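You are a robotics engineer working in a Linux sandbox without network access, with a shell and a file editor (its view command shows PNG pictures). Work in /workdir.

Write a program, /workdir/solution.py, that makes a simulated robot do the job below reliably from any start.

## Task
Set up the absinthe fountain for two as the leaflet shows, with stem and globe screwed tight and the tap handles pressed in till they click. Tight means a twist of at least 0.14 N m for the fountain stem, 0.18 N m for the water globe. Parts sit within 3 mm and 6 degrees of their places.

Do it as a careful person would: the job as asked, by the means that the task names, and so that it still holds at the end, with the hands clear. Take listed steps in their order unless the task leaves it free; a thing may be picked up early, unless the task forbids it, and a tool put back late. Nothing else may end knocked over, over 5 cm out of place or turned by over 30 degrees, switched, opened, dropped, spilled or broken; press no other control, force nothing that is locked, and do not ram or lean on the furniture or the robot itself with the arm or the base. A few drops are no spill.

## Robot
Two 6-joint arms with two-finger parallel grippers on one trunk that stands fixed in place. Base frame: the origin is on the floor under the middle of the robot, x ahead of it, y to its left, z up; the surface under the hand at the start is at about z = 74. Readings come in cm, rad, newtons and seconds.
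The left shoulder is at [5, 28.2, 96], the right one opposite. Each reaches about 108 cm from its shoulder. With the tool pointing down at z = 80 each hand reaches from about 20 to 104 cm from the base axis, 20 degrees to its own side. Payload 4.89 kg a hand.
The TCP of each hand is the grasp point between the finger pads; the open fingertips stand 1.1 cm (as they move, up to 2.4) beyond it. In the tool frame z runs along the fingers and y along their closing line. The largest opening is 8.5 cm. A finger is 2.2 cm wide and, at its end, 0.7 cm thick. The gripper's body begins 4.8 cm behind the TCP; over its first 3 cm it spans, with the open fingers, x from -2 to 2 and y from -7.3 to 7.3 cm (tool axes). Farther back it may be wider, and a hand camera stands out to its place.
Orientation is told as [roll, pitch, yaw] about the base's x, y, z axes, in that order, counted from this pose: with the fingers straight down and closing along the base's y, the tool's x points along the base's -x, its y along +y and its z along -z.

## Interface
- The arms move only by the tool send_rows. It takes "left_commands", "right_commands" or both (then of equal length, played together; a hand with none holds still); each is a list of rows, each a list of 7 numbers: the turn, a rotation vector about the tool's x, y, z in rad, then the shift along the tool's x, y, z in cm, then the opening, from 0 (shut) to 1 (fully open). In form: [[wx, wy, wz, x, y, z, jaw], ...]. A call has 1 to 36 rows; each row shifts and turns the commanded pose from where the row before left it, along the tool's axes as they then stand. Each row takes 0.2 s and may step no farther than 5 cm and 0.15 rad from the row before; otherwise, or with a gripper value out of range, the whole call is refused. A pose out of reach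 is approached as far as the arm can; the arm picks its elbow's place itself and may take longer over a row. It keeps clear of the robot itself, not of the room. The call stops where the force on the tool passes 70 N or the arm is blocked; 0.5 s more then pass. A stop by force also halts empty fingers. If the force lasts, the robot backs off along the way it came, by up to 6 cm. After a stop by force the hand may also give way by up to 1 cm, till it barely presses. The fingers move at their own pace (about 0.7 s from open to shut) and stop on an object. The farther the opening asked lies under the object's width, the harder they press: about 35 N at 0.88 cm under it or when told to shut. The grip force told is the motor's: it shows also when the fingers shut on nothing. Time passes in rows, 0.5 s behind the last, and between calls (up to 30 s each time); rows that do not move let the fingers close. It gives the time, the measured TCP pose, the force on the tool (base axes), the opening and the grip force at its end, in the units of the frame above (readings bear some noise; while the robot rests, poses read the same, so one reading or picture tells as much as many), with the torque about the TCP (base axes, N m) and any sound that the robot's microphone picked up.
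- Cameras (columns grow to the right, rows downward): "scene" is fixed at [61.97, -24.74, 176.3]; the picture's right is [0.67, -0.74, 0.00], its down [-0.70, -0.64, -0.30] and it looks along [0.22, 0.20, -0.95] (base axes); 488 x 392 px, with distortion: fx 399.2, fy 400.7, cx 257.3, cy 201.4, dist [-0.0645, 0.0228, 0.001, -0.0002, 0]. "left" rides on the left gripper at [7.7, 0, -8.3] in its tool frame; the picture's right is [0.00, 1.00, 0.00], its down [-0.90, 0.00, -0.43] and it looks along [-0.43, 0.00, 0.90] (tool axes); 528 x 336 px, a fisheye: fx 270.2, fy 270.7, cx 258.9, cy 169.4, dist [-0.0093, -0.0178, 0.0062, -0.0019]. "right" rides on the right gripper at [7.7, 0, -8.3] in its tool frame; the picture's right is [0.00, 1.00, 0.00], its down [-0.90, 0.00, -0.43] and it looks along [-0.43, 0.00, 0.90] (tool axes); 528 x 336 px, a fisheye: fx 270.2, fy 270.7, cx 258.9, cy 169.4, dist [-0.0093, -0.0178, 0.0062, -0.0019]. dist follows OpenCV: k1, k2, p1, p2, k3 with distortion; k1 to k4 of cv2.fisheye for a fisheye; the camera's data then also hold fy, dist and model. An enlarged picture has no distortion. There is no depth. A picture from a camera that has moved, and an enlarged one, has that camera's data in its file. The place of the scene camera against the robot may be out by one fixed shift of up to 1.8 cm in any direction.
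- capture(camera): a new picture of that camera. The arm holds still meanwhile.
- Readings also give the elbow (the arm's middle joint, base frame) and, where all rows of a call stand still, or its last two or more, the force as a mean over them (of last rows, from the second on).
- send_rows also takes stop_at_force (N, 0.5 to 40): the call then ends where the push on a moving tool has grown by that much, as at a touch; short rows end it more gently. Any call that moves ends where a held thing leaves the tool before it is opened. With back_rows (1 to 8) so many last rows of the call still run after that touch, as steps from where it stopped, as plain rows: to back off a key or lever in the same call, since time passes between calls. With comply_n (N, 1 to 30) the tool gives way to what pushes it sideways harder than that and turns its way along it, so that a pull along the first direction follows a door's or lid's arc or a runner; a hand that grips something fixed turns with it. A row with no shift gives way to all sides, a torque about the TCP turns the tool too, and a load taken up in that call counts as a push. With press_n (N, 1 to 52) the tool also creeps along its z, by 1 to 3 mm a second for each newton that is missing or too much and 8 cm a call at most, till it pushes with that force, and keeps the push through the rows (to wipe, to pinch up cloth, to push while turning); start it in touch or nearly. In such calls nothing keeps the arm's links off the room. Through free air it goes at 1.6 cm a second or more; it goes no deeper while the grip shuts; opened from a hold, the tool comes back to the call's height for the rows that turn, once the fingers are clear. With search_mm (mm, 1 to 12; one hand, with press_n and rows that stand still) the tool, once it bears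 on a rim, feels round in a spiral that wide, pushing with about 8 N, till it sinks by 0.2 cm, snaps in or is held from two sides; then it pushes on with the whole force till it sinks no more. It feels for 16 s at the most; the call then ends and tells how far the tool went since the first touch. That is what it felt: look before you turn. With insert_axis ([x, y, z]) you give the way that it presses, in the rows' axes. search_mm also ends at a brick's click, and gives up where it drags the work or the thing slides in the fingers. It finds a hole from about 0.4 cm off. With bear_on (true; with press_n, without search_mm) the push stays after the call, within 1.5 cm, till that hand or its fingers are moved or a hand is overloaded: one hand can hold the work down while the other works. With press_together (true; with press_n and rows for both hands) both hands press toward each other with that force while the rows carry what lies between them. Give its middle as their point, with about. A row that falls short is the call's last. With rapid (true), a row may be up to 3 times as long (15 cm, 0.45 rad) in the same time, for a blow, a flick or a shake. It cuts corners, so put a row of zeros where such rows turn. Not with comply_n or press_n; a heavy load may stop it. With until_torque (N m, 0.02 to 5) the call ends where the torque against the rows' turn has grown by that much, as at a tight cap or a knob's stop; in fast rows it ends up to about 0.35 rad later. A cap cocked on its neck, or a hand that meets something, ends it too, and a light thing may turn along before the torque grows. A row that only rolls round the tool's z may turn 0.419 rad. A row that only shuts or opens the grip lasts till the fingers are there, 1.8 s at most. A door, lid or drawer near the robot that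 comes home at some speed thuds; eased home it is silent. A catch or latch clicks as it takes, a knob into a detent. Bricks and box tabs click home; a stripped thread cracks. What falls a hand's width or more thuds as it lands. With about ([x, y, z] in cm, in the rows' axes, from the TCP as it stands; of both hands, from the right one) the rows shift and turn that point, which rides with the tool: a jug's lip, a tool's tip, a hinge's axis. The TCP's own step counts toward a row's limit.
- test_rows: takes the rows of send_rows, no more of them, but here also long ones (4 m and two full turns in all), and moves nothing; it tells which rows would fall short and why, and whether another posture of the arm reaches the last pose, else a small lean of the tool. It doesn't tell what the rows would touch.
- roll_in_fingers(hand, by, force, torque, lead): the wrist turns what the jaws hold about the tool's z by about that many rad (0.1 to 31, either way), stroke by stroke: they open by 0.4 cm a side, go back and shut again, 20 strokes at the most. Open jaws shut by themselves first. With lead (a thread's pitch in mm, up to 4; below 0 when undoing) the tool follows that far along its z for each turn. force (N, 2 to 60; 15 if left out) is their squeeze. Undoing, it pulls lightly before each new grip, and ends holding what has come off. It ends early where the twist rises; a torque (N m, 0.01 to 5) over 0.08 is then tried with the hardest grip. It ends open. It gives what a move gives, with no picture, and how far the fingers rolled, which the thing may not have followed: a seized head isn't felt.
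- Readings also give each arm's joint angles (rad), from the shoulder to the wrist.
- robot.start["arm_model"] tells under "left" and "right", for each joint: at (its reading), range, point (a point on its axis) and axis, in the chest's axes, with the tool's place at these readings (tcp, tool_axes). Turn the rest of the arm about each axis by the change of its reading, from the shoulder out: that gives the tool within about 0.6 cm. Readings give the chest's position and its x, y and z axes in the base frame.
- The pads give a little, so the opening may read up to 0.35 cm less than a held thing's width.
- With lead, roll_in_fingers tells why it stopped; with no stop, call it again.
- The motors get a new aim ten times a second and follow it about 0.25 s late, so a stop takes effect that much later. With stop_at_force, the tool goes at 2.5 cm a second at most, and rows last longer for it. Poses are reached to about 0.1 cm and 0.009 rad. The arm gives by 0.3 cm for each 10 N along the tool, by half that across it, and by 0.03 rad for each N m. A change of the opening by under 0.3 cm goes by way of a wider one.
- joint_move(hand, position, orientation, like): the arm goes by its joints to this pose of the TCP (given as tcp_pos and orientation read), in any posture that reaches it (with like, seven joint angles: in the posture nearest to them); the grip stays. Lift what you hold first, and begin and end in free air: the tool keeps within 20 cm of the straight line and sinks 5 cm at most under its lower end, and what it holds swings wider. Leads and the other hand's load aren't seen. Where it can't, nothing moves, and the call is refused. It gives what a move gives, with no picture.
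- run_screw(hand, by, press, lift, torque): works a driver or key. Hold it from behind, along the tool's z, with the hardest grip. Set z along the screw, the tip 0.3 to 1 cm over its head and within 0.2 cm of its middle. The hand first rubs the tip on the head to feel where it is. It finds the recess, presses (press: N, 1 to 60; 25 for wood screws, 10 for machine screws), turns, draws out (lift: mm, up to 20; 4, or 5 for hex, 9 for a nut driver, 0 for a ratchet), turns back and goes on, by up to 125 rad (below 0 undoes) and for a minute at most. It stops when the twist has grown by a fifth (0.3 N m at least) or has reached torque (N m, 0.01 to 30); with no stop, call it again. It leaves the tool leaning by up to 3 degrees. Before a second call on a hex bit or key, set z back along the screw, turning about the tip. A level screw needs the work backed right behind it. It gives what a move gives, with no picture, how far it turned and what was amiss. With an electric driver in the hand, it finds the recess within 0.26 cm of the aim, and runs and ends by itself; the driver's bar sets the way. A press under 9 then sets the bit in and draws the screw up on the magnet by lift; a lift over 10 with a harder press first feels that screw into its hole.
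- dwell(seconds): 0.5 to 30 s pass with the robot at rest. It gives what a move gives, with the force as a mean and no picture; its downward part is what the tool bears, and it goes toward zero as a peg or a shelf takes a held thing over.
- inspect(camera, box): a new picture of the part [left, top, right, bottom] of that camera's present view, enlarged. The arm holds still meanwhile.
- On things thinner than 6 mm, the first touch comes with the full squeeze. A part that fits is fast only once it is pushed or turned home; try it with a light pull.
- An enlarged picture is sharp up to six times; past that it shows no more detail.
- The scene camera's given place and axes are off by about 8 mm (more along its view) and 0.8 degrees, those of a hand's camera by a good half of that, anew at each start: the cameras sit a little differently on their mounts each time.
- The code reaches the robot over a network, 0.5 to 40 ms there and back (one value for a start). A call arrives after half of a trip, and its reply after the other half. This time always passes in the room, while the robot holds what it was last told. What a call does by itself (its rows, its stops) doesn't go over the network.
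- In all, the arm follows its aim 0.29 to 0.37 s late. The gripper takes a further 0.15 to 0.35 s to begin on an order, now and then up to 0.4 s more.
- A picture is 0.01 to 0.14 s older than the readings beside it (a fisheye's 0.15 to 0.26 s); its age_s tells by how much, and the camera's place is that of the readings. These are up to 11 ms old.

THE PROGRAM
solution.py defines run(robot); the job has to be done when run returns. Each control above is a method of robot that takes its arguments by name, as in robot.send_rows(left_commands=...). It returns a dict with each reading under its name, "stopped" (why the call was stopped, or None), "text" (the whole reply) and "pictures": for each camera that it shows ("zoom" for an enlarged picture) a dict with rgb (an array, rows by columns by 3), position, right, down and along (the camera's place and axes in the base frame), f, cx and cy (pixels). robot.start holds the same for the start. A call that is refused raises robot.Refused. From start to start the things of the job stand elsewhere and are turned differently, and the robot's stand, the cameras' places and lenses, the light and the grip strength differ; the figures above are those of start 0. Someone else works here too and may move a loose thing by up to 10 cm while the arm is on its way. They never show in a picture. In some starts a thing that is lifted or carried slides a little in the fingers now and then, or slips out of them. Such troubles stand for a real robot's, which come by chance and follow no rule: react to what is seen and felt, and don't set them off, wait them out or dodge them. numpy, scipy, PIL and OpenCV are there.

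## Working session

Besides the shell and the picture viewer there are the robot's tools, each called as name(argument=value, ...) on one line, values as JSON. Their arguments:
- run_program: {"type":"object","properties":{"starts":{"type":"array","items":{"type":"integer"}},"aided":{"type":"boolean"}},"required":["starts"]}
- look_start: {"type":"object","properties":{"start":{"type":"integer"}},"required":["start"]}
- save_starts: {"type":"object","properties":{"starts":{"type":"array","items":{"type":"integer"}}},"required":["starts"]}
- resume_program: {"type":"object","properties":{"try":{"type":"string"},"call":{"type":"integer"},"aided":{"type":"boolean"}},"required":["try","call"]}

Start 0 reads:
time: 0.0
left_tcp_pos: [63.93, 24.2, 103.35]
left_orientation: [0.0, 0.0, 0.0]
left_ft_force: [-0.3, 0.5, 0.7]
left_ft_torque: [-0.01, 0.03, 0.02]
left_gripper_width: 8.51
left_gripper_force: 0.1
left_joint angles: [0.075, 0.264, 0.0, 1.552, 1.815, 1.571, 0.075]
left_elbow: [17.01, 40.48, 137.12]
right_tcp_pos: [63.35, -24.43, 99.97]
right_orientation: [0.0, 0.0, 0.0]
right_ft_force: [-0.1, 0.2, -0.4]
right_ft_torque: [0.01, 0.06, -0.01]
right_gripper_width: 8.51
right_gripper_force: 0.0
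right_joint angles: [0.072, 0.272, 0.0, 1.63, 1.902, 1.571, 0.072]
right_elbow: [17.57, -40.61, 136.9]
chest position: [0.0, -0.01, 96.0]
chest axes: [[1.0, 0.0, 0.0], [0.0, 1.0, 0.0], [0.0, 0.0, 1.0]]
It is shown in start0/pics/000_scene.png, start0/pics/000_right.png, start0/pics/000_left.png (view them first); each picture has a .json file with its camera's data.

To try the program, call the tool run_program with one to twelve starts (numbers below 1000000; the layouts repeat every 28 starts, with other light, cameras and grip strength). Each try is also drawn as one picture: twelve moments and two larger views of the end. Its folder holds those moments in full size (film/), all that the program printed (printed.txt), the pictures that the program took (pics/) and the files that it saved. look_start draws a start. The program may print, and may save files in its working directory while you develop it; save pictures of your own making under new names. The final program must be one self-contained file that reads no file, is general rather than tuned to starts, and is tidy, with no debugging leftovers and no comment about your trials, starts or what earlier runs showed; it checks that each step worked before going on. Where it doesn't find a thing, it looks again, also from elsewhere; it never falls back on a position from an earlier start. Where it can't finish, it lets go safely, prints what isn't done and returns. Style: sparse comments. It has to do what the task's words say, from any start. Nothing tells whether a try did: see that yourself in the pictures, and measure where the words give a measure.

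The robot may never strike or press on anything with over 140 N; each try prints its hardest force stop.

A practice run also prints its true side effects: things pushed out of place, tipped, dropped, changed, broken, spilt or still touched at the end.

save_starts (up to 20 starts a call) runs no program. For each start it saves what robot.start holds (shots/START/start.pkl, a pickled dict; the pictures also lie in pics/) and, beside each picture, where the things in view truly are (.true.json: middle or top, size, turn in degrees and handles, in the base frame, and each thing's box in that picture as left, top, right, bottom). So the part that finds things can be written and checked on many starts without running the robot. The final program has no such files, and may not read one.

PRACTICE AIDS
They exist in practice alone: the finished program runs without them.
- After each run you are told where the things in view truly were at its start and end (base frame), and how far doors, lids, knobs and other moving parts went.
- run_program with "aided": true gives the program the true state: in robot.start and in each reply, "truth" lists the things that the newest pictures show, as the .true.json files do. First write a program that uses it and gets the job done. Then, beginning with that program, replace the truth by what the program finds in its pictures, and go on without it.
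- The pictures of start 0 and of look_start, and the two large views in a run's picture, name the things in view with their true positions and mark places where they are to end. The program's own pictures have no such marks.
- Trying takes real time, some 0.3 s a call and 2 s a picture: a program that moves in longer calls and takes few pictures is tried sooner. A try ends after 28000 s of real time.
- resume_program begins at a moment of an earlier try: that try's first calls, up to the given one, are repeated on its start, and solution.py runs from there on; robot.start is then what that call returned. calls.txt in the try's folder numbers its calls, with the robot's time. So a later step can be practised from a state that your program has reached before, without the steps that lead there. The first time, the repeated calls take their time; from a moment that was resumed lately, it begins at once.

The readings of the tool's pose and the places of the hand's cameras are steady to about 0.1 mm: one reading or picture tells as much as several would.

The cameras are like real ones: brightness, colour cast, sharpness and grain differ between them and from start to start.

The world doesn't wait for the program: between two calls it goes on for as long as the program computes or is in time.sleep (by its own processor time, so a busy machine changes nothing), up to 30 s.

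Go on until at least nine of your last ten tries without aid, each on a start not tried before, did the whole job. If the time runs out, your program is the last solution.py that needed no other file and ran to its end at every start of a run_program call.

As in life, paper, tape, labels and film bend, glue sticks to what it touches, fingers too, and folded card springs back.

```bash
cd /workdir; ls -laR . | head -50; cat start0/pics/*.json; nproc; free -g; python3 --version
```

```text
.:
total 16
drwxr-xr-x  4 agent agent 4096 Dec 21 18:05 .
drwxr-xr-x 22 root  root  4096 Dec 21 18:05 ..
drwxr-xr-x  2 agent agent 4096 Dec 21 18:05 pics
drwxr-xr-x  3 agent agent 4096 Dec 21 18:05 start0

./pics:
total 8
drwxr-xr-x 2 agent agent 4096 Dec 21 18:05 .
drwxr-xr-x 4 agent agent 4096 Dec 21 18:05 ..

./start0:
total 12
drwxr-xr-x 3 agent agent 4096 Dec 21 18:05 .
drwxr-xr-x 4 agent agent 4096 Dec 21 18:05 ..
drwxr-xr-x 2 agent agent 4096 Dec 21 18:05 pics

./start0/pics:
total 764
drwxr-xr-x 2 agent agent   4096 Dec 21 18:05 .
drwxr-xr-x 3 agent agent   4096 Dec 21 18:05 ..
-rw-r--r-- 1 agent agent    273 Jan  1  1970 000_left.json
-rw-r--r-- 1 agent agent 236586 Jan  1  1970 000_left.png
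-rw-r--r-- 1 agent agent    274 Jan  1  1970 000_right.json
-rw-r--r-- 1 agent agent 252891 Jan  1  1970 000_right.png
-rw-r--r-- 1 agent agent    274 Jan  1  1970 000_scene.json
-rw-r--r-- 1 agent agent 267418 Jan  1  1970 000_scene.png
{"position": [56.25, 24.15, 111.75], "right": [-0.0005, 1.0, -0.0004], "down": [0.9027, 0.0006, 0.4303], "along": [0.4303, -0.0001, -0.9027], "f": 270.2, "cx": 258.9, "cy": 169.4, "fy": 270.7, "dist": [-0.0093, -0.0178, 0.0062, -0.0019], "model": "fisheye", "age_s": 0.179}{"position": [55.57, -24.52, 108.32], "right": [-0.0002, 1.0, -0.0002], "down": [0.9025, 0.0003, 0.4306], "along": [0.4306, -0.0002, -0.9025], "f": 270.2, "cx": 258.9, "cy": 169.4, "fy": 270.7, "dist": [-0.0093, -0.0178, 0.0062, -0.0019], "model": "fisheye", "age_s": 0.217}{"position": [61.97, -24.74, 176.3], "right": [0.6743, -0.7385, 0.0], "down": [-0.7042, -0.6431, -0.3008], "along": [0.2221, 0.2028, -0.9537], "f": 399.2, "cx": 257.3, "cy": 201.4, "fy": 400.7, "dist": [-0.0645, 0.0228, 0.001, -0.0002, 0], "model": "radial", "age_s": 0.101}2
               total        used        free      shared  buff/cache   available
Mem:               3           0           3           0           0           3
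Swap:              0           0           0
Python 3.13.15
```

View /workdir/start0/pics/000_scene.png

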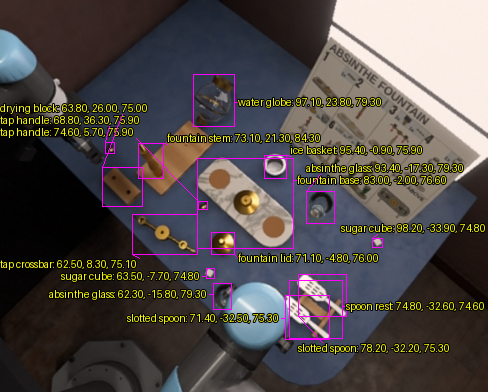

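View /workdir/start0/pics/000_right.png

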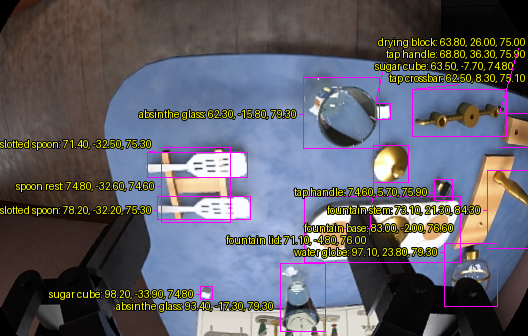

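View /workdir/start0/pics/000_left.png

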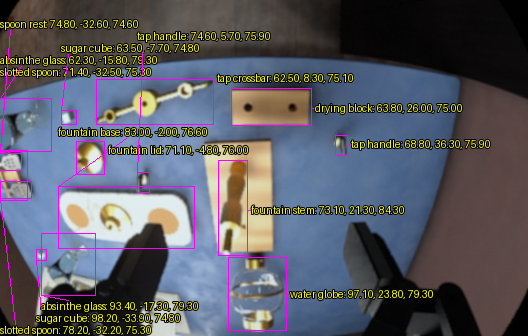

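save_starts(starts=[0,1,2,3,4,5,6,7,8,9,10,11,12,13,14,15,16,17,18,19])

```text
shots/0: start.pkl, pics/000_scene.true.json, pics/000_right.true.json, pics/000_left.true.json
shots/1: start.pkl, pics/000_scene.true.json, pics/000_right.true.json, pics/000_left.true.json
shots/2: start.pkl, pics/000_scene.true.json, pics/000_right.true.json, pics/000_left.true.json
shots/3: start.pkl, pics/000_scene.true.json, pics/000_right.true.json, pics/000_left.true.json
shots/4: start.pkl, pics/000_scene.true.json, pics/000_right.true.json, pics/000_left.true.json
shots/5: start.pkl, pics/000_scene.true.json, pics/000_right.true.json, pics/000_left.true.json
shots/6: start.pkl, pics/000_scene.true.json, pics/000_right.true.json, pics/000_left.true.json
shots/7: start.pkl, pics/000_scene.true.json, pics/000_right.true.json, pics/000_left.true.json
shots/8: start.pkl, pics/000_scene.true.json, pics/000_right.true.json, pics/000_left.true.json
shots/9: start.pkl, pics/000_scene.true.json, pics/000_right.true.json, pics/000_left.true.json
shots/10: start.pkl, pics/000_scene.true.json, pics/000_right.true.json, pics/000_left.true.json
shots/11: start.pkl, pics/000_scene.true.json, pics/000_right.true.json, pics/000_left.true.json
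shots/12: start.pkl, pics/000_scene.true.json, pics/000_right.true.json, pics/000_left.true.json
shots/13: start.pkl, pics/000_scene.true.json, pics/000_right.true.json, pics/000_left.true.json
shots/14: start.pkl, pics/000_scene.true.json, pics/000_right.true.json, pics/000_left.true.json
shots/15: start.pkl, pics/000_scene.true.json, pics/000_right.true.json, pics/000_left.true.json
shots/16: start.pkl, pics/000_scene.true.json, pics/000_right.true.json, pics/000_left.true.json
shots/17: start.pkl, pics/000_scene.true.json, pics/000_right.true.json, pics/000_left.true.json
shots/18: start.pkl, pics/000_scene.true.json, pics/000_right.true.json, pics/000_left.true.json
shots/19: start.pkl, pics/000_scene.true.json, pics/000_right.true.json, pics/000_left.true.json
```

```bash
cd /workdir; cat > solution.py <<'EOF'
import pickle
def run(robot):
    print({k:v for k,v in robot.start.items() if k not in ('pictures',)})
    r = robot.inspect(camera='scene', box=[270,20,488,230])
    print(r['text'])
    r = robot.inspect(camera='scene', box=[300,30,400,130])
    r = robot.inspect(camera='scene', box=[275,80,375,180])
    r = robot.inspect(camera='scene', box=[360,90,470,200])
    r = robot.inspect(camera='scene', box=[330,130,440,230])
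    r = robot.inspect(camera='scene', box=[90,60,250,220])
    r = robot.inspect(camera='scene', box=[120,160,280,320])
    r = robot.inspect(camera='scene', box=[240,140,400,300])
    r = robot.inspect(camera='scene', box=[260,240,380,360])
EOF
```

```text
(no output)
```

run_program(starts=[0], aided=true)

```text
start 0: the program ran to its end; ended at 0 s after 9 calls; force stops 0; side effects: none; picture: runs/002_start0/film.png
truly, at the start (base frame, cm): fountain base middle [83.0, -2.0, 76.6], turned -90.0 degrees; tap crossbar middle [62.5, 8.3, 75.1], turned 103.0 degrees; ice basket middle [95.4, -0.9, 75.9], turned -173.0 degrees; fountain lid middle [71.1, -4.8, 76.0], turned -88.0 degrees; absinthe glass middle [93.4, -17.3, 79.3], turned 88.0 degrees; slotted spoon middle [71.4, -32.5, 75.3], turned -87.0 degrees; sugar cube middle [98.2, -33.9, 74.8], turned 70.0 degrees; absinthe glass middle [62.3, -15.8, 79.3], turned -172.0 degrees; slotted spoon middle [78.2, -32.2, 75.3], turned -87.0 degrees; sugar cube middle [63.5, -7.7, 74.8], turned -81.0 degrees; fountain stem middle [73.1, 21.3, 84.3], turned 2.0 degrees; tap handle middle [74.6, 5.7, 75.9], turned -15.0 degrees; tap handle middle [68.8, 36.3, 75.9], turned 16.0 degrees; water globe middle [97.1, 23.8, 79.3], turned 93.0 degrees; drying block middle [63.8, 26.0, 75.0], turned -90.0 degrees; spoon rest middle [74.8, -32.6, 74.6], turned -87.0 degrees
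truly, at the end (base frame, cm): fountain base middle [83.0, -2.0, 76.6], turned -90.0 degrees; tap crossbar middle [62.5, 8.3, 75.1], turned 103.0 degrees; ice basket middle [95.4, -0.9, 75.9], turned -173.0 degrees; fountain lid middle [71.1, -4.8, 76.0], turned -88.0 degrees; absinthe glass middle [93.4, -17.3, 79.3], turned 88.0 degrees; slotted spoon middle [71.4, -32.5, 75.3], turned -87.0 degrees; sugar cube middle [98.2, -33.9, 74.8], turned 70.0 degrees; absinthe glass middle [62.3, -15.8, 79.3], turned -172.0 degrees; slotted spoon middle [78.2, -32.2, 75.3], turned -87.0 degrees; sugar cube middle [63.5, -7.7, 74.8], turned -81.0 degrees; fountain stem middle [73.1, 21.3, 84.3], turned 2.0 degrees; tap handle middle [74.6, 5.7, 75.9], turned -15.0 degrees; tap handle middle [68.8, 36.3, 75.9], turned 16.0 degrees; water globe middle [97.1, 23.8, 79.3], turned 93.0 degrees; drying block middle [63.8, 26.0, 75.0], turned -90.0 degrees; spoon rest middle [74.8, -32.6, 74.6], turned -87.0 degrees
, 'size': [13.9, 3.4, 0.2], 'yaw': -87.0, 'tilt': 0, 'foot_top_z': [75.2, 75.4]}, {'name': 'sugar cube', 'centre': [63.5, -7.7, 74.8], 'size': [1.6, 1.6, 1.6], 'yaw': -81.0, 'tilt': 0, 'foot_top_z': [74.0, 75.6]}, {'name': 'fountain stem', 'centre': [73.1, 21.3, 84.3], 'size': [2.6, 2.6, 18.3], 'yaw': 2.0, 'tilt': 0, 'foot_top_z': [75.2, 93.5]}, {'name': 'tap handle', 'centre': [74.6, 5.7, 75.9], 'size': [2.6, 1.7, 3.8], 'yaw': -15.0, 'tilt': 0, 'foot_top_z': [74.0, 77.8]}, {'name': 'tap handle', 'centre': [68.8, 36.3, 75.9], 'size': [2.6, 1.7, 3.8], 'yaw': 16.0, 'tilt': 0, 'foot_top_z': [74.0, 77.8]}, {'name': 'water globe', 'centre': [97.1, 23.8, 79.3], 'size': [10.2, 10.0, 13.5], 'yaw': 93.0, 'tilt': 54, 'foot_top_z': [71.3, 87.3]}, {'name': 'drying block', 'centre':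 [63.8, 26.0, 75.0], 'size': [10.4, 4.8, 2.0], 'yaw': -90.0, 'tilt': 0, 'foot_top_z': [74.0, 76.0]}, {'name': 'spoon rest', 'centre': [74.8, -32.6, 74.6], 'size': [8.5, 11.0, 1.2], 'yaw': -87.0, 'tilt': 0, 'foot_top_z': [74.0, 75.2]}], 'arm_model': {'left': {'at': [0.0754, 0.26389, 0.0, 1.55107, 1.81497, 1.5708, 0.0754], 'range': [[-2.96706, 2.96706], [-1.65806, 1.95477], [0.0, 0.0], [0.03491, 2.86234], [-1.15192, 4.76475], [-2.96706, 2.96706], [-3.05433, 3.05433]], 'point': [[6.0, 42.0, 0.0], [4.96, 28.24, 0.0], [4.96, 28.24, 0.0], [17.0, 40.47, 41.03], [54.93, 37.6, 31.56], [53.97, 24.94, 31.56], [63.95, 24.19, 21.56]], 'axis': [[0.0, 0.0, -1.0], [0.0753, 0.9972, 0.0], [0.0, 0.0, 0.0], [0.0753, 0.9972, 0.0], [-0.0753, -0.9972, 0.0], [0.9972, -0.0753, 0.0001], [0.0, 0.0, 1.0]], 'slides': [False, False, False, False, False, False, False], 'tcp': [63.95, 24.19, 7.35], 'tool_axes': [[-1.0, 0.0, 0.0], [0.0, 1.0, 0.0], [0.0, 0.0, -1.0]]}, 'right': {'at': [0.07191, 0.27175, 0.0, 1.63049, 1.90223, 1.5708, 0.07208], 'range': [[-2.96706, 2.96706], [-1.65806, 1.95477], [0.0, 0.0], [0.03491, 2.86234], [-1.15192, 4.76475], [-2.96706, 2.96706], [-3.05433, 3.05433]], 'point': [[6.0, -42.0, 0.0], [5.01, -28.24, 0.0], [5.01, -28.24, 0.0], [17.33, -40.48, 40.94], [54.3, -37.82, 28.19], [53.39, -25.15, 28.19], [63.36, -24.43, 18.19]], 'axis': [[0.0, 0.0, 1.0], [-0.0719, 0.9974, 0.0], [0.0, 0.0, 0.0], [-0.0719, 0.9974, 0.0], [0.0719, -0.9974, 0.0], [-0.9974, -0.0719, -0.0001], [0.0001, 0.0, -1.0]], 'slides': [False, False, False, False, False, False, False], 'tcp': [63.36, -24.43, 3.98], 'tool_axes': [[-1.0, 0.0, -0.0001], [0.0, 1.0, 0.0], [0.0001, 0.0, -1.0]]}}}
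1.82 times; it has an f, cx and cy of its own
```

```bash
cd /workdir; ls -R runs | head -60; cat runs/002_start0/calls.txt; head -c 3000 runs/002_start0/printed.txt; echo; cat shots/0/pics/000_scene.true.json; cat runs/002_start0/pics/*.json | head -c 3000
```

```text
runs:
002_start0

runs/002_start0:
calls.txt
film
film.png
pics
printed.txt
solution.py

runs/002_start0/film:
00_0s.png
01_0s.png
02_0s.png
03_0s.png
04_0s.png
05_0s.png
06_0s.png
07_0s.png
08_0s.png
09_0s.png
10_0s.png
11_0s.png

runs/002_start0/pics:
000_left.json
000_left.png
000_right.json
000_right.png
000_scene.json
000_scene.png
001_zoom.json
001_zoom.png
002_zoom.json
002_zoom.png
003_zoom.json
003_zoom.png
004_zoom.json
004_zoom.png
005_zoom.json
005_zoom.png
006_zoom.json
006_zoom.png
007_zoom.json
007_zoom.png
008_zoom.json
008_zoom.png
009_zoom.json
009_zoom.png
1 0.1 s inspect
2 0.1 s inspect
3 0.1 s inspect
4 0.2 s inspect
5 0.2 s inspect
6 0.3 s inspect
7 0.3 s inspect
8 0.4 s inspect
9 0.4 s inspect
{'stopped': None, 'text': 'time: 0.0\nleft_tcp_pos: [63.93, 24.2, 103.35]\nleft_orientation: [0.0, 0.0, 0.0]\nleft_ft_force: [-0.3, 0.5, 0.7]\nleft_ft_torque: [-0.01, 0.03, 0.02]\nleft_gripper_width: 8.51\nleft_gripper_force: 0.1\nleft_joint angles: [0.075, 0.264, 0.0, 1.552, 1.815, 1.571, 0.075]\nleft_elbow: [17.01, 40.48, 137.12]\nright_tcp_pos: [63.35, -24.43, 99.97]\nright_orientation: [0.0, 0.0, 0.0]\nright_ft_force: [-0.1, 0.2, -0.4]\nright_ft_torque: [0.01, 0.06, -0.01]\nright_gripper_width: 8.51\nright_gripper_force: 0.0\nright_joint angles: [0.072, 0.272, 0.0, 1.63, 1.902, 1.571, 0.072]\nright_elbow: [17.57, -40.61, 136.9]\nchest position: [0.0, -0.01, 96.0]\nchest axes: [[1.0, 0.0, 0.0], [0.0, 1.0, 0.0], [0.0, 0.0, 1.0]]', 'time': 0.0, 'left_tcp_pos': [63.93, 24.2, 103.35], 'left_orientation':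 [0.0, 0.0, 0.0], 'left_ft_force': [-0.3, 0.5, 0.7], 'left_ft_torque': [-0.01, 0.03, 0.02], 'left_gripper_width': 8.51, 'left_gripper_force': 0.1, 'left_joint angles': [0.075, 0.264, 0.0, 1.552, 1.815, 1.571, 0.075], 'left_elbow': [17.01, 40.48, 137.12], 'right_tcp_pos': [63.35, -24.43, 99.97], 'right_orientation': [0.0, 0.0, 0.0], 'right_ft_force': [-0.1, 0.2, -0.4], 'right_ft_torque': [0.01, 0.06, -0.01], 'right_gripper_width': 8.51, 'right_gripper_force': 0.0, 'right_joint angles': [0.072, 0.272, 0.0, 1.63, 1.902, 1.571, 0.072], 'right_elbow': [17.57, -40.61, 136.9], 'chest position': [0.0, -0.01, 96.0], 'chest axes': [[1.0, 0.0, 0.0], [0.0, 1.0, 0.0], [0.0, 0.0, 1.0]], 'truth': [{'name': 'fountain base', 'centre': [83.0, -2.0, 76.6], 'size': [29.0, 11.0, 5.2], 'yaw': -90.0, 'tilt': 0, 'foot_top_z': [74.0, 79.2]}, {'name': 'tap crossbar', 'centre': [62.5, 8.3, 75.1], 'size': [20.1, 3.6, 2.2], 'yaw': 103.0, 'tilt': 0, 'foot_top_z': [74.0, 76.2]}, {'name': 'ice basket', 'centre': [95.4, -0.9, 75.9], 'size': [5.8, 5.8, 3.9], 'yaw': -173.0, 'tilt': 0, 'foot_top_z': [74.0, 77.9]}, {'name': 'fountain lid', 'centre': [71.1, -4.8, 76.0], 'size': [5.8, 5.8, 4.0], 'yaw': -88.0, 'tilt': 0, 'foot_top_z': [74.0, 78.0]}, {'name': 'absinthe glass', 'centre': [93.4, -17.3, 79.3], 'size': [5.8, 5.8, 10.6], 'yaw': 88.0, 'tilt': 0, 'foot_top_z': [74.0, 84.6]}, {'name': 'slotted spoon', 'centre': [71.4, -32.5, 75.3], 'size': [13.9, 3.4, 0.2], 'yaw': -87.0, 'tilt': 0, 'foot_top_z': [75.2, 75.4]}, {'name': 'sugar cube', 'centre': [98.2, -33.9, 74.8], 'size': [1.6, 1.6, 1.6], 'yaw': 70.0, 'tilt': 0, 'foot_top_z': [74.0, 75.6]}, {'name': 'absinthe glass', 'centre': [62.3, -15.8, 79.3], 'size': [5.8, 5.8, 10.6], 'yaw': -172.0, 'tilt': 0, 'foot_top_z': [74.0, 84.6]}, {'name': 'slotted spoon',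 'centre': [78.2, -32.2, 75.3], 'size': [13.9, 3.4, 0.2], 'yaw': -87.0, 'tilt': 0, 'foot_top_z': [75.2, 75.4]}, {'name': 'sugar cube', 'centre': [63.5, -7.7, 74.8], 'size': [1.6, 1.6, 1.6], 'yaw': -81.0, 'tilt': 0, 'foot_top_z': [74.0, 75.6]}, {'name': 'fountain stem', 'centre': [73.1, 21.3, 84.3], 'size': [2.6, 2.6, 18.3], 'yaw': 2.0, 'tilt': 0, 'foot_top_z': [75.2, 93.5]}, {'name':
{"time_s": 0.0, "things": [{"name": "fountain base", "centre": [83.0, -2.0, 76.6], "size": [29.0, 11.0, 5.2], "yaw": -90.0, "tilt": 0, "foot_top_z": [74.0, 79.2], "box": [197, 158, 293, 248]}, {"name": "tap crossbar", "centre": [62.5, 8.3, 75.1], "size": [20.1, 3.6, 2.2], "yaw": 103.0, "tilt": 0, "foot_top_z": [74.0, 76.2], "box": [132, 214, 197, 254]}, {"name": "ice basket", "centre": [95.4, -0.9, 75.9], "size": [5.8, 5.8, 3.9], "yaw": -173.0, "tilt": 0, "foot_top_z": [74.0, 77.9], "box": [264, 155, 286, 178]}, {"name": "fountain lid", "centre": [71.1, -4.8, 76.0], "size": [5.8, 5.8, 4.0], "yaw": -88.0, "tilt": 0, "foot_top_z": [74.0, 78.0], "box": [211, 232, 234, 254]}, {"name": "absinthe glass", "centre": [93.4, -17.3, 79.3], "size": [5.8, 5.8, 10.6], "yaw": 88.0, "tilt": 0, "foot_top_z": [74.0, 84.6], "box": [306, 191, 334, 223]}, {"name": "slotted spoon", "centre": [71.4, -32.5, 75.3], "size": [13.9, 3.4, 0.2], "yaw": -87.0, "tilt": 0, "foot_top_z": [75.2, 75.4], "box": [285, 295, 329, 339]}, {"name": "sugar cube", "centre": [98.2, -33.9, 74.8], "size": [1.6, 1.6, 1.6], "yaw": 70.0, "tilt": 0, "foot_top_z": [74.0, 75.6], "box": [372, 238, 382, 247]}, {"name": "absinthe glass", "centre": [62.3, -15.8, 79.3], "size": [5.8, 5.8, 10.6], "yaw": -172.0, "tilt": 0, "foot_top_z": [74.0, 84.6], "box": [213, 283, 231, 309]}, {"name": "slotted spoon", "centre": [78.2, -32.2, 75.3], "size": [13.9,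 3.4, 0.2], "yaw": -87.0, "tilt": 0, "foot_top_z": [75.2, 75.4], "box": [298, 274, 346, 316]}, {"name": "sugar cube", "centre": [63.5, -7.7, 74.8], "size": [1.6, 1.6, 1.6], "yaw": -81.0, "tilt": 0, "foot_top_z": [74.0, 75.6], "box": [206, 268, 214, 278]}, {"name": "fountain stem", "centre": [73.1, 21.3, 84.3], "size": [2.6, 2.6, 18.3], "yaw": 2.0, "tilt": 0, "foot_top_z": [75.2, 93.5], "box": [138, 143, 163, 178]}, {"name": "tap handle", "centre": [74.6, 5.7, 75.9], "size": [2.6, 1.7, 3.8], "yaw": -15.0, "tilt": 0, "foot_top_z": [74.0, 77.8], "box": [198, 201, 207, 209]}, {"name": "tap handle", "centre": [68.8, 36.3, 75.9], "size": [2.6, 1.7, 3.8], "yaw": 16.0, "tilt": 0, "foot_top_z": [74.0, 77.8], "box": [105, 142, 114, 153]}, {"name": "water globe", "centre": [97.1, 23.8, 79.3], "size": [10.2, 10.0, 13.5], "yaw": 93.0, "tilt": 54, "foot_top_z": [71.3, 87.3], "box": [193, 74, 234, 126]}, {"name": "drying block", "centre": [63.8, 26.0, 75.0], "size": [10.4, 4.8, 2.0], "yaw": -90.0, "tilt": 0, "foot_top_z": [74.0, 76.0], "box": [102, 167, 142, 206]}, {"name": "spoon rest", "centre": [74.8, -32.6, 74.6], "size": [8.5, 11.0, 1.2], "yaw": -87.0, "tilt": 0, "foot_top_z": [74.0, 75.2], "box": [289, 280, 342, 338]}]}{"position": [56.25, 24.15, 111.75], "right": [-0.0005, 1.0, -0.0004], "down": [0.9027, 0.0006, 0.4303], "along": [0.4303, -0.0001, -0.9027], "f": 270.2, "cx": 258.9, "cy": 169.4, "fy": 270.7, "dist": [-0.0093, -0.0178, 0.0062, -0.0019], "model": "fisheye", "age_s": 0.179}{"position": [55.57, -24.52, 108.32], "right": [-0.0002, 1.0, -0.0002], "down": [0.9025, 0.0003, 0.4306], "along": [0.4306, -0.0002, -0.9025], "f": 270.2, "cx": 258.9, "cy": 169.4, "fy": 270.7, "dist": [-0.0093, -0.0178, 0.0062, -0.0019], "model": "fisheye", "age_s": 0.217}{"position": [61.97, -24.74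, 176.3], "right": [0.6743, -0.7385, 0.0], "down": [-0.7042, -0.6431, -0.3008], "along": [0.2221, 0.2028, -0.9537], "f": 399.2, "cx": 257.3, "cy": 201.4, "fy": 400.7, "dist": [-0.0645, 0.0228, 0.001, -0.0002, 0], "model": "radial", "age_s": 0.101}{"position": [61.97, -24.74, 176.3], "right": [0.6743, -0.7385, 0.0], "down": [-0.7042, -0.6431, -0.3008], "along": [0.2221, 0.2028, -0.9537], "f": 725.0, "cx": 16.1, "cy": 339.0, "age_s": 0.094}{"position": [61.97, -24.74, 176.3], "right": [0.6743, -0.7385, 0.0], "down": [-0.7042, -0.6431, -0.3008], "along": [0.2221, 0.2028, -0.9537], "f": 1518.8, "cx": -114.5, "cy": 663.2, "age_s": 0.067}{"position": [61.97, -24.74, 176.3], "right": [0.6743, -0.7385, 0.0], "down": [-0.7042, -0.6431, -0.3008], "along": [0.2221, 0.2028, -0.9537], "f": 1546.5, "cx": -21.0, "cy": 474.3, "age_s": 0.05}{"position": [61.97, -24.74, 176.3], "right": [0.6743, -0.7385, 0.0], "down": [-0.7042, -0.6431, -0.3008], "along": [0.2221, 0.2028, -0.9537], "f": 1393.8, "cx": -315.9, "cy": 396.5, "age_s": 0.09}{"position": [61.97, -24.74, 176.3], "right": [0.6743, -0.7385, 0.0], "down": [-0.7042, -0.6431, -0.3008], "along": [0.2221, 0.2028, -0.9537], "f": 1546.5, "cx": -256.8, "cy": 280.2, "age_s": 0.073}{"position": [61.97, -24.74, 176.3], "right": [0.6743, -0.7385, 0.0], "down": [-0.7042, -0.6431, -0.3008], "along": [0.2221, 0.2028, -0.9537], "f": 963.4, "cx": 458.4, "cy": 346.6, "age_s": 0.056}{"position": [61.97, -24.74, 176.3], "right": [0.6743, -0.7385, 0.0], "down": [-0.7042, -0.6431, -0.3008], "along": [0.2221, 0.2028, -0.9537], "f": 970.3, "cx": 384.9, "cy": 101.2, "age_s": 0.04}{"position": [61.97, -24.74, 176.3], "right": [0.6743, -0.7385, 0.0], "down": [-0.7042, -0.6431, -0.3008], "along": [0.2221, 0.2028, -0.9537], "f": 970.8, "cx": 89.4, "cy": 150.2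, "age_s": 0.08}{"position": [61.97, -24.74, 176.3], "right": [0.6743, -0.7385, 0.0], "down": [-0.7042, -0.6431, -0.3008], "along": [0.2221, 0.2028, -0.9537], "f": 1284.1, "cx": 39.3, "cy": -123.9, "age_s": 0.063}
```

View /workdir/runs/002_start0/pics/001_zoom.png

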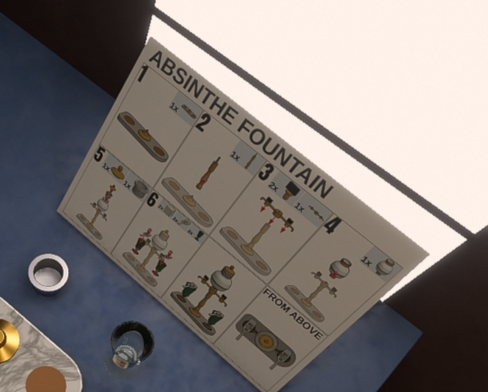

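View /workdir/runs/002_start0/film.png

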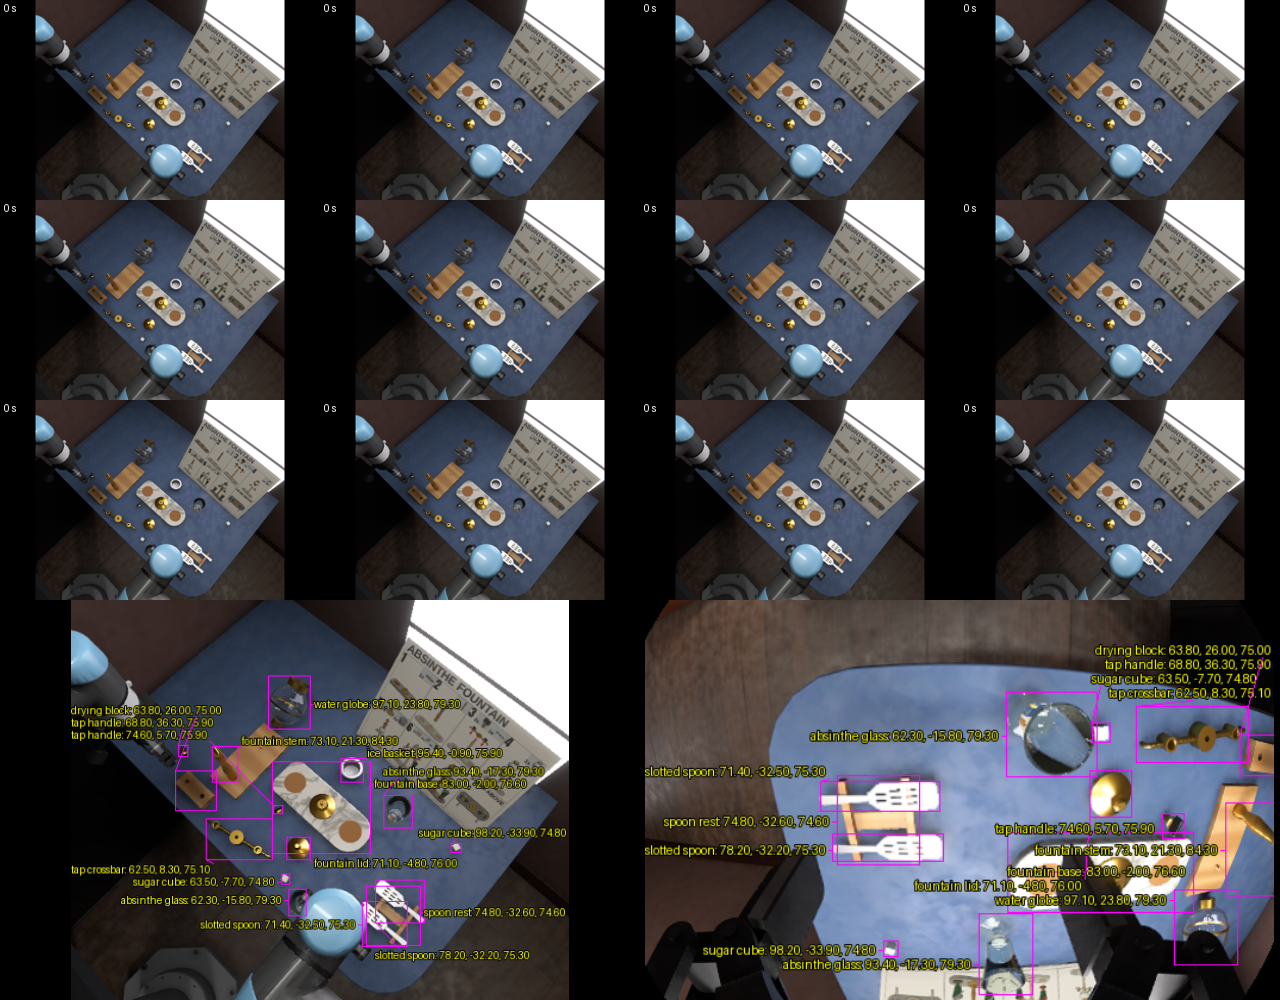

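```bash
cd /workdir; mkdir -p tools view; cat > tools/mont.py <<'EOF'
import sys
from PIL import Image
def mont(files, out, cols=2, scale=1.0):
    ims=[Image.open(f).convert('RGB') if isinstance(f,str) else f for f in files]
    ims=[i.resize((int(i.width*scale),int(i.height*scale)),Image.LANCZOS) if scale!=1 else i for i in ims]
    w=max(i.width for i in ims);h=max(i.height for i in ims)
    rows=(len(ims)+cols-1)//cols
    M=Image.new('RGB',(w*cols,h*rows))
    for k,i in enumerate(ims): M.paste(i,((k%cols)*w,(k//cols)*h))
    M.save(out)
if __name__=='__main__':
    mont(sys.argv[4:],sys.argv[1],int(sys.argv[2]),float(sys.argv[3]))
EOF
python3 tools/mont.py view/a.png 2 1.6 runs/002_start0/pics/00[2-5]_zoom.png;python3 tools/mont.py view/b.png 2 1.6 runs/002_start0/pics/00[6-9]_zoom.png
```

```text
(no output)
```

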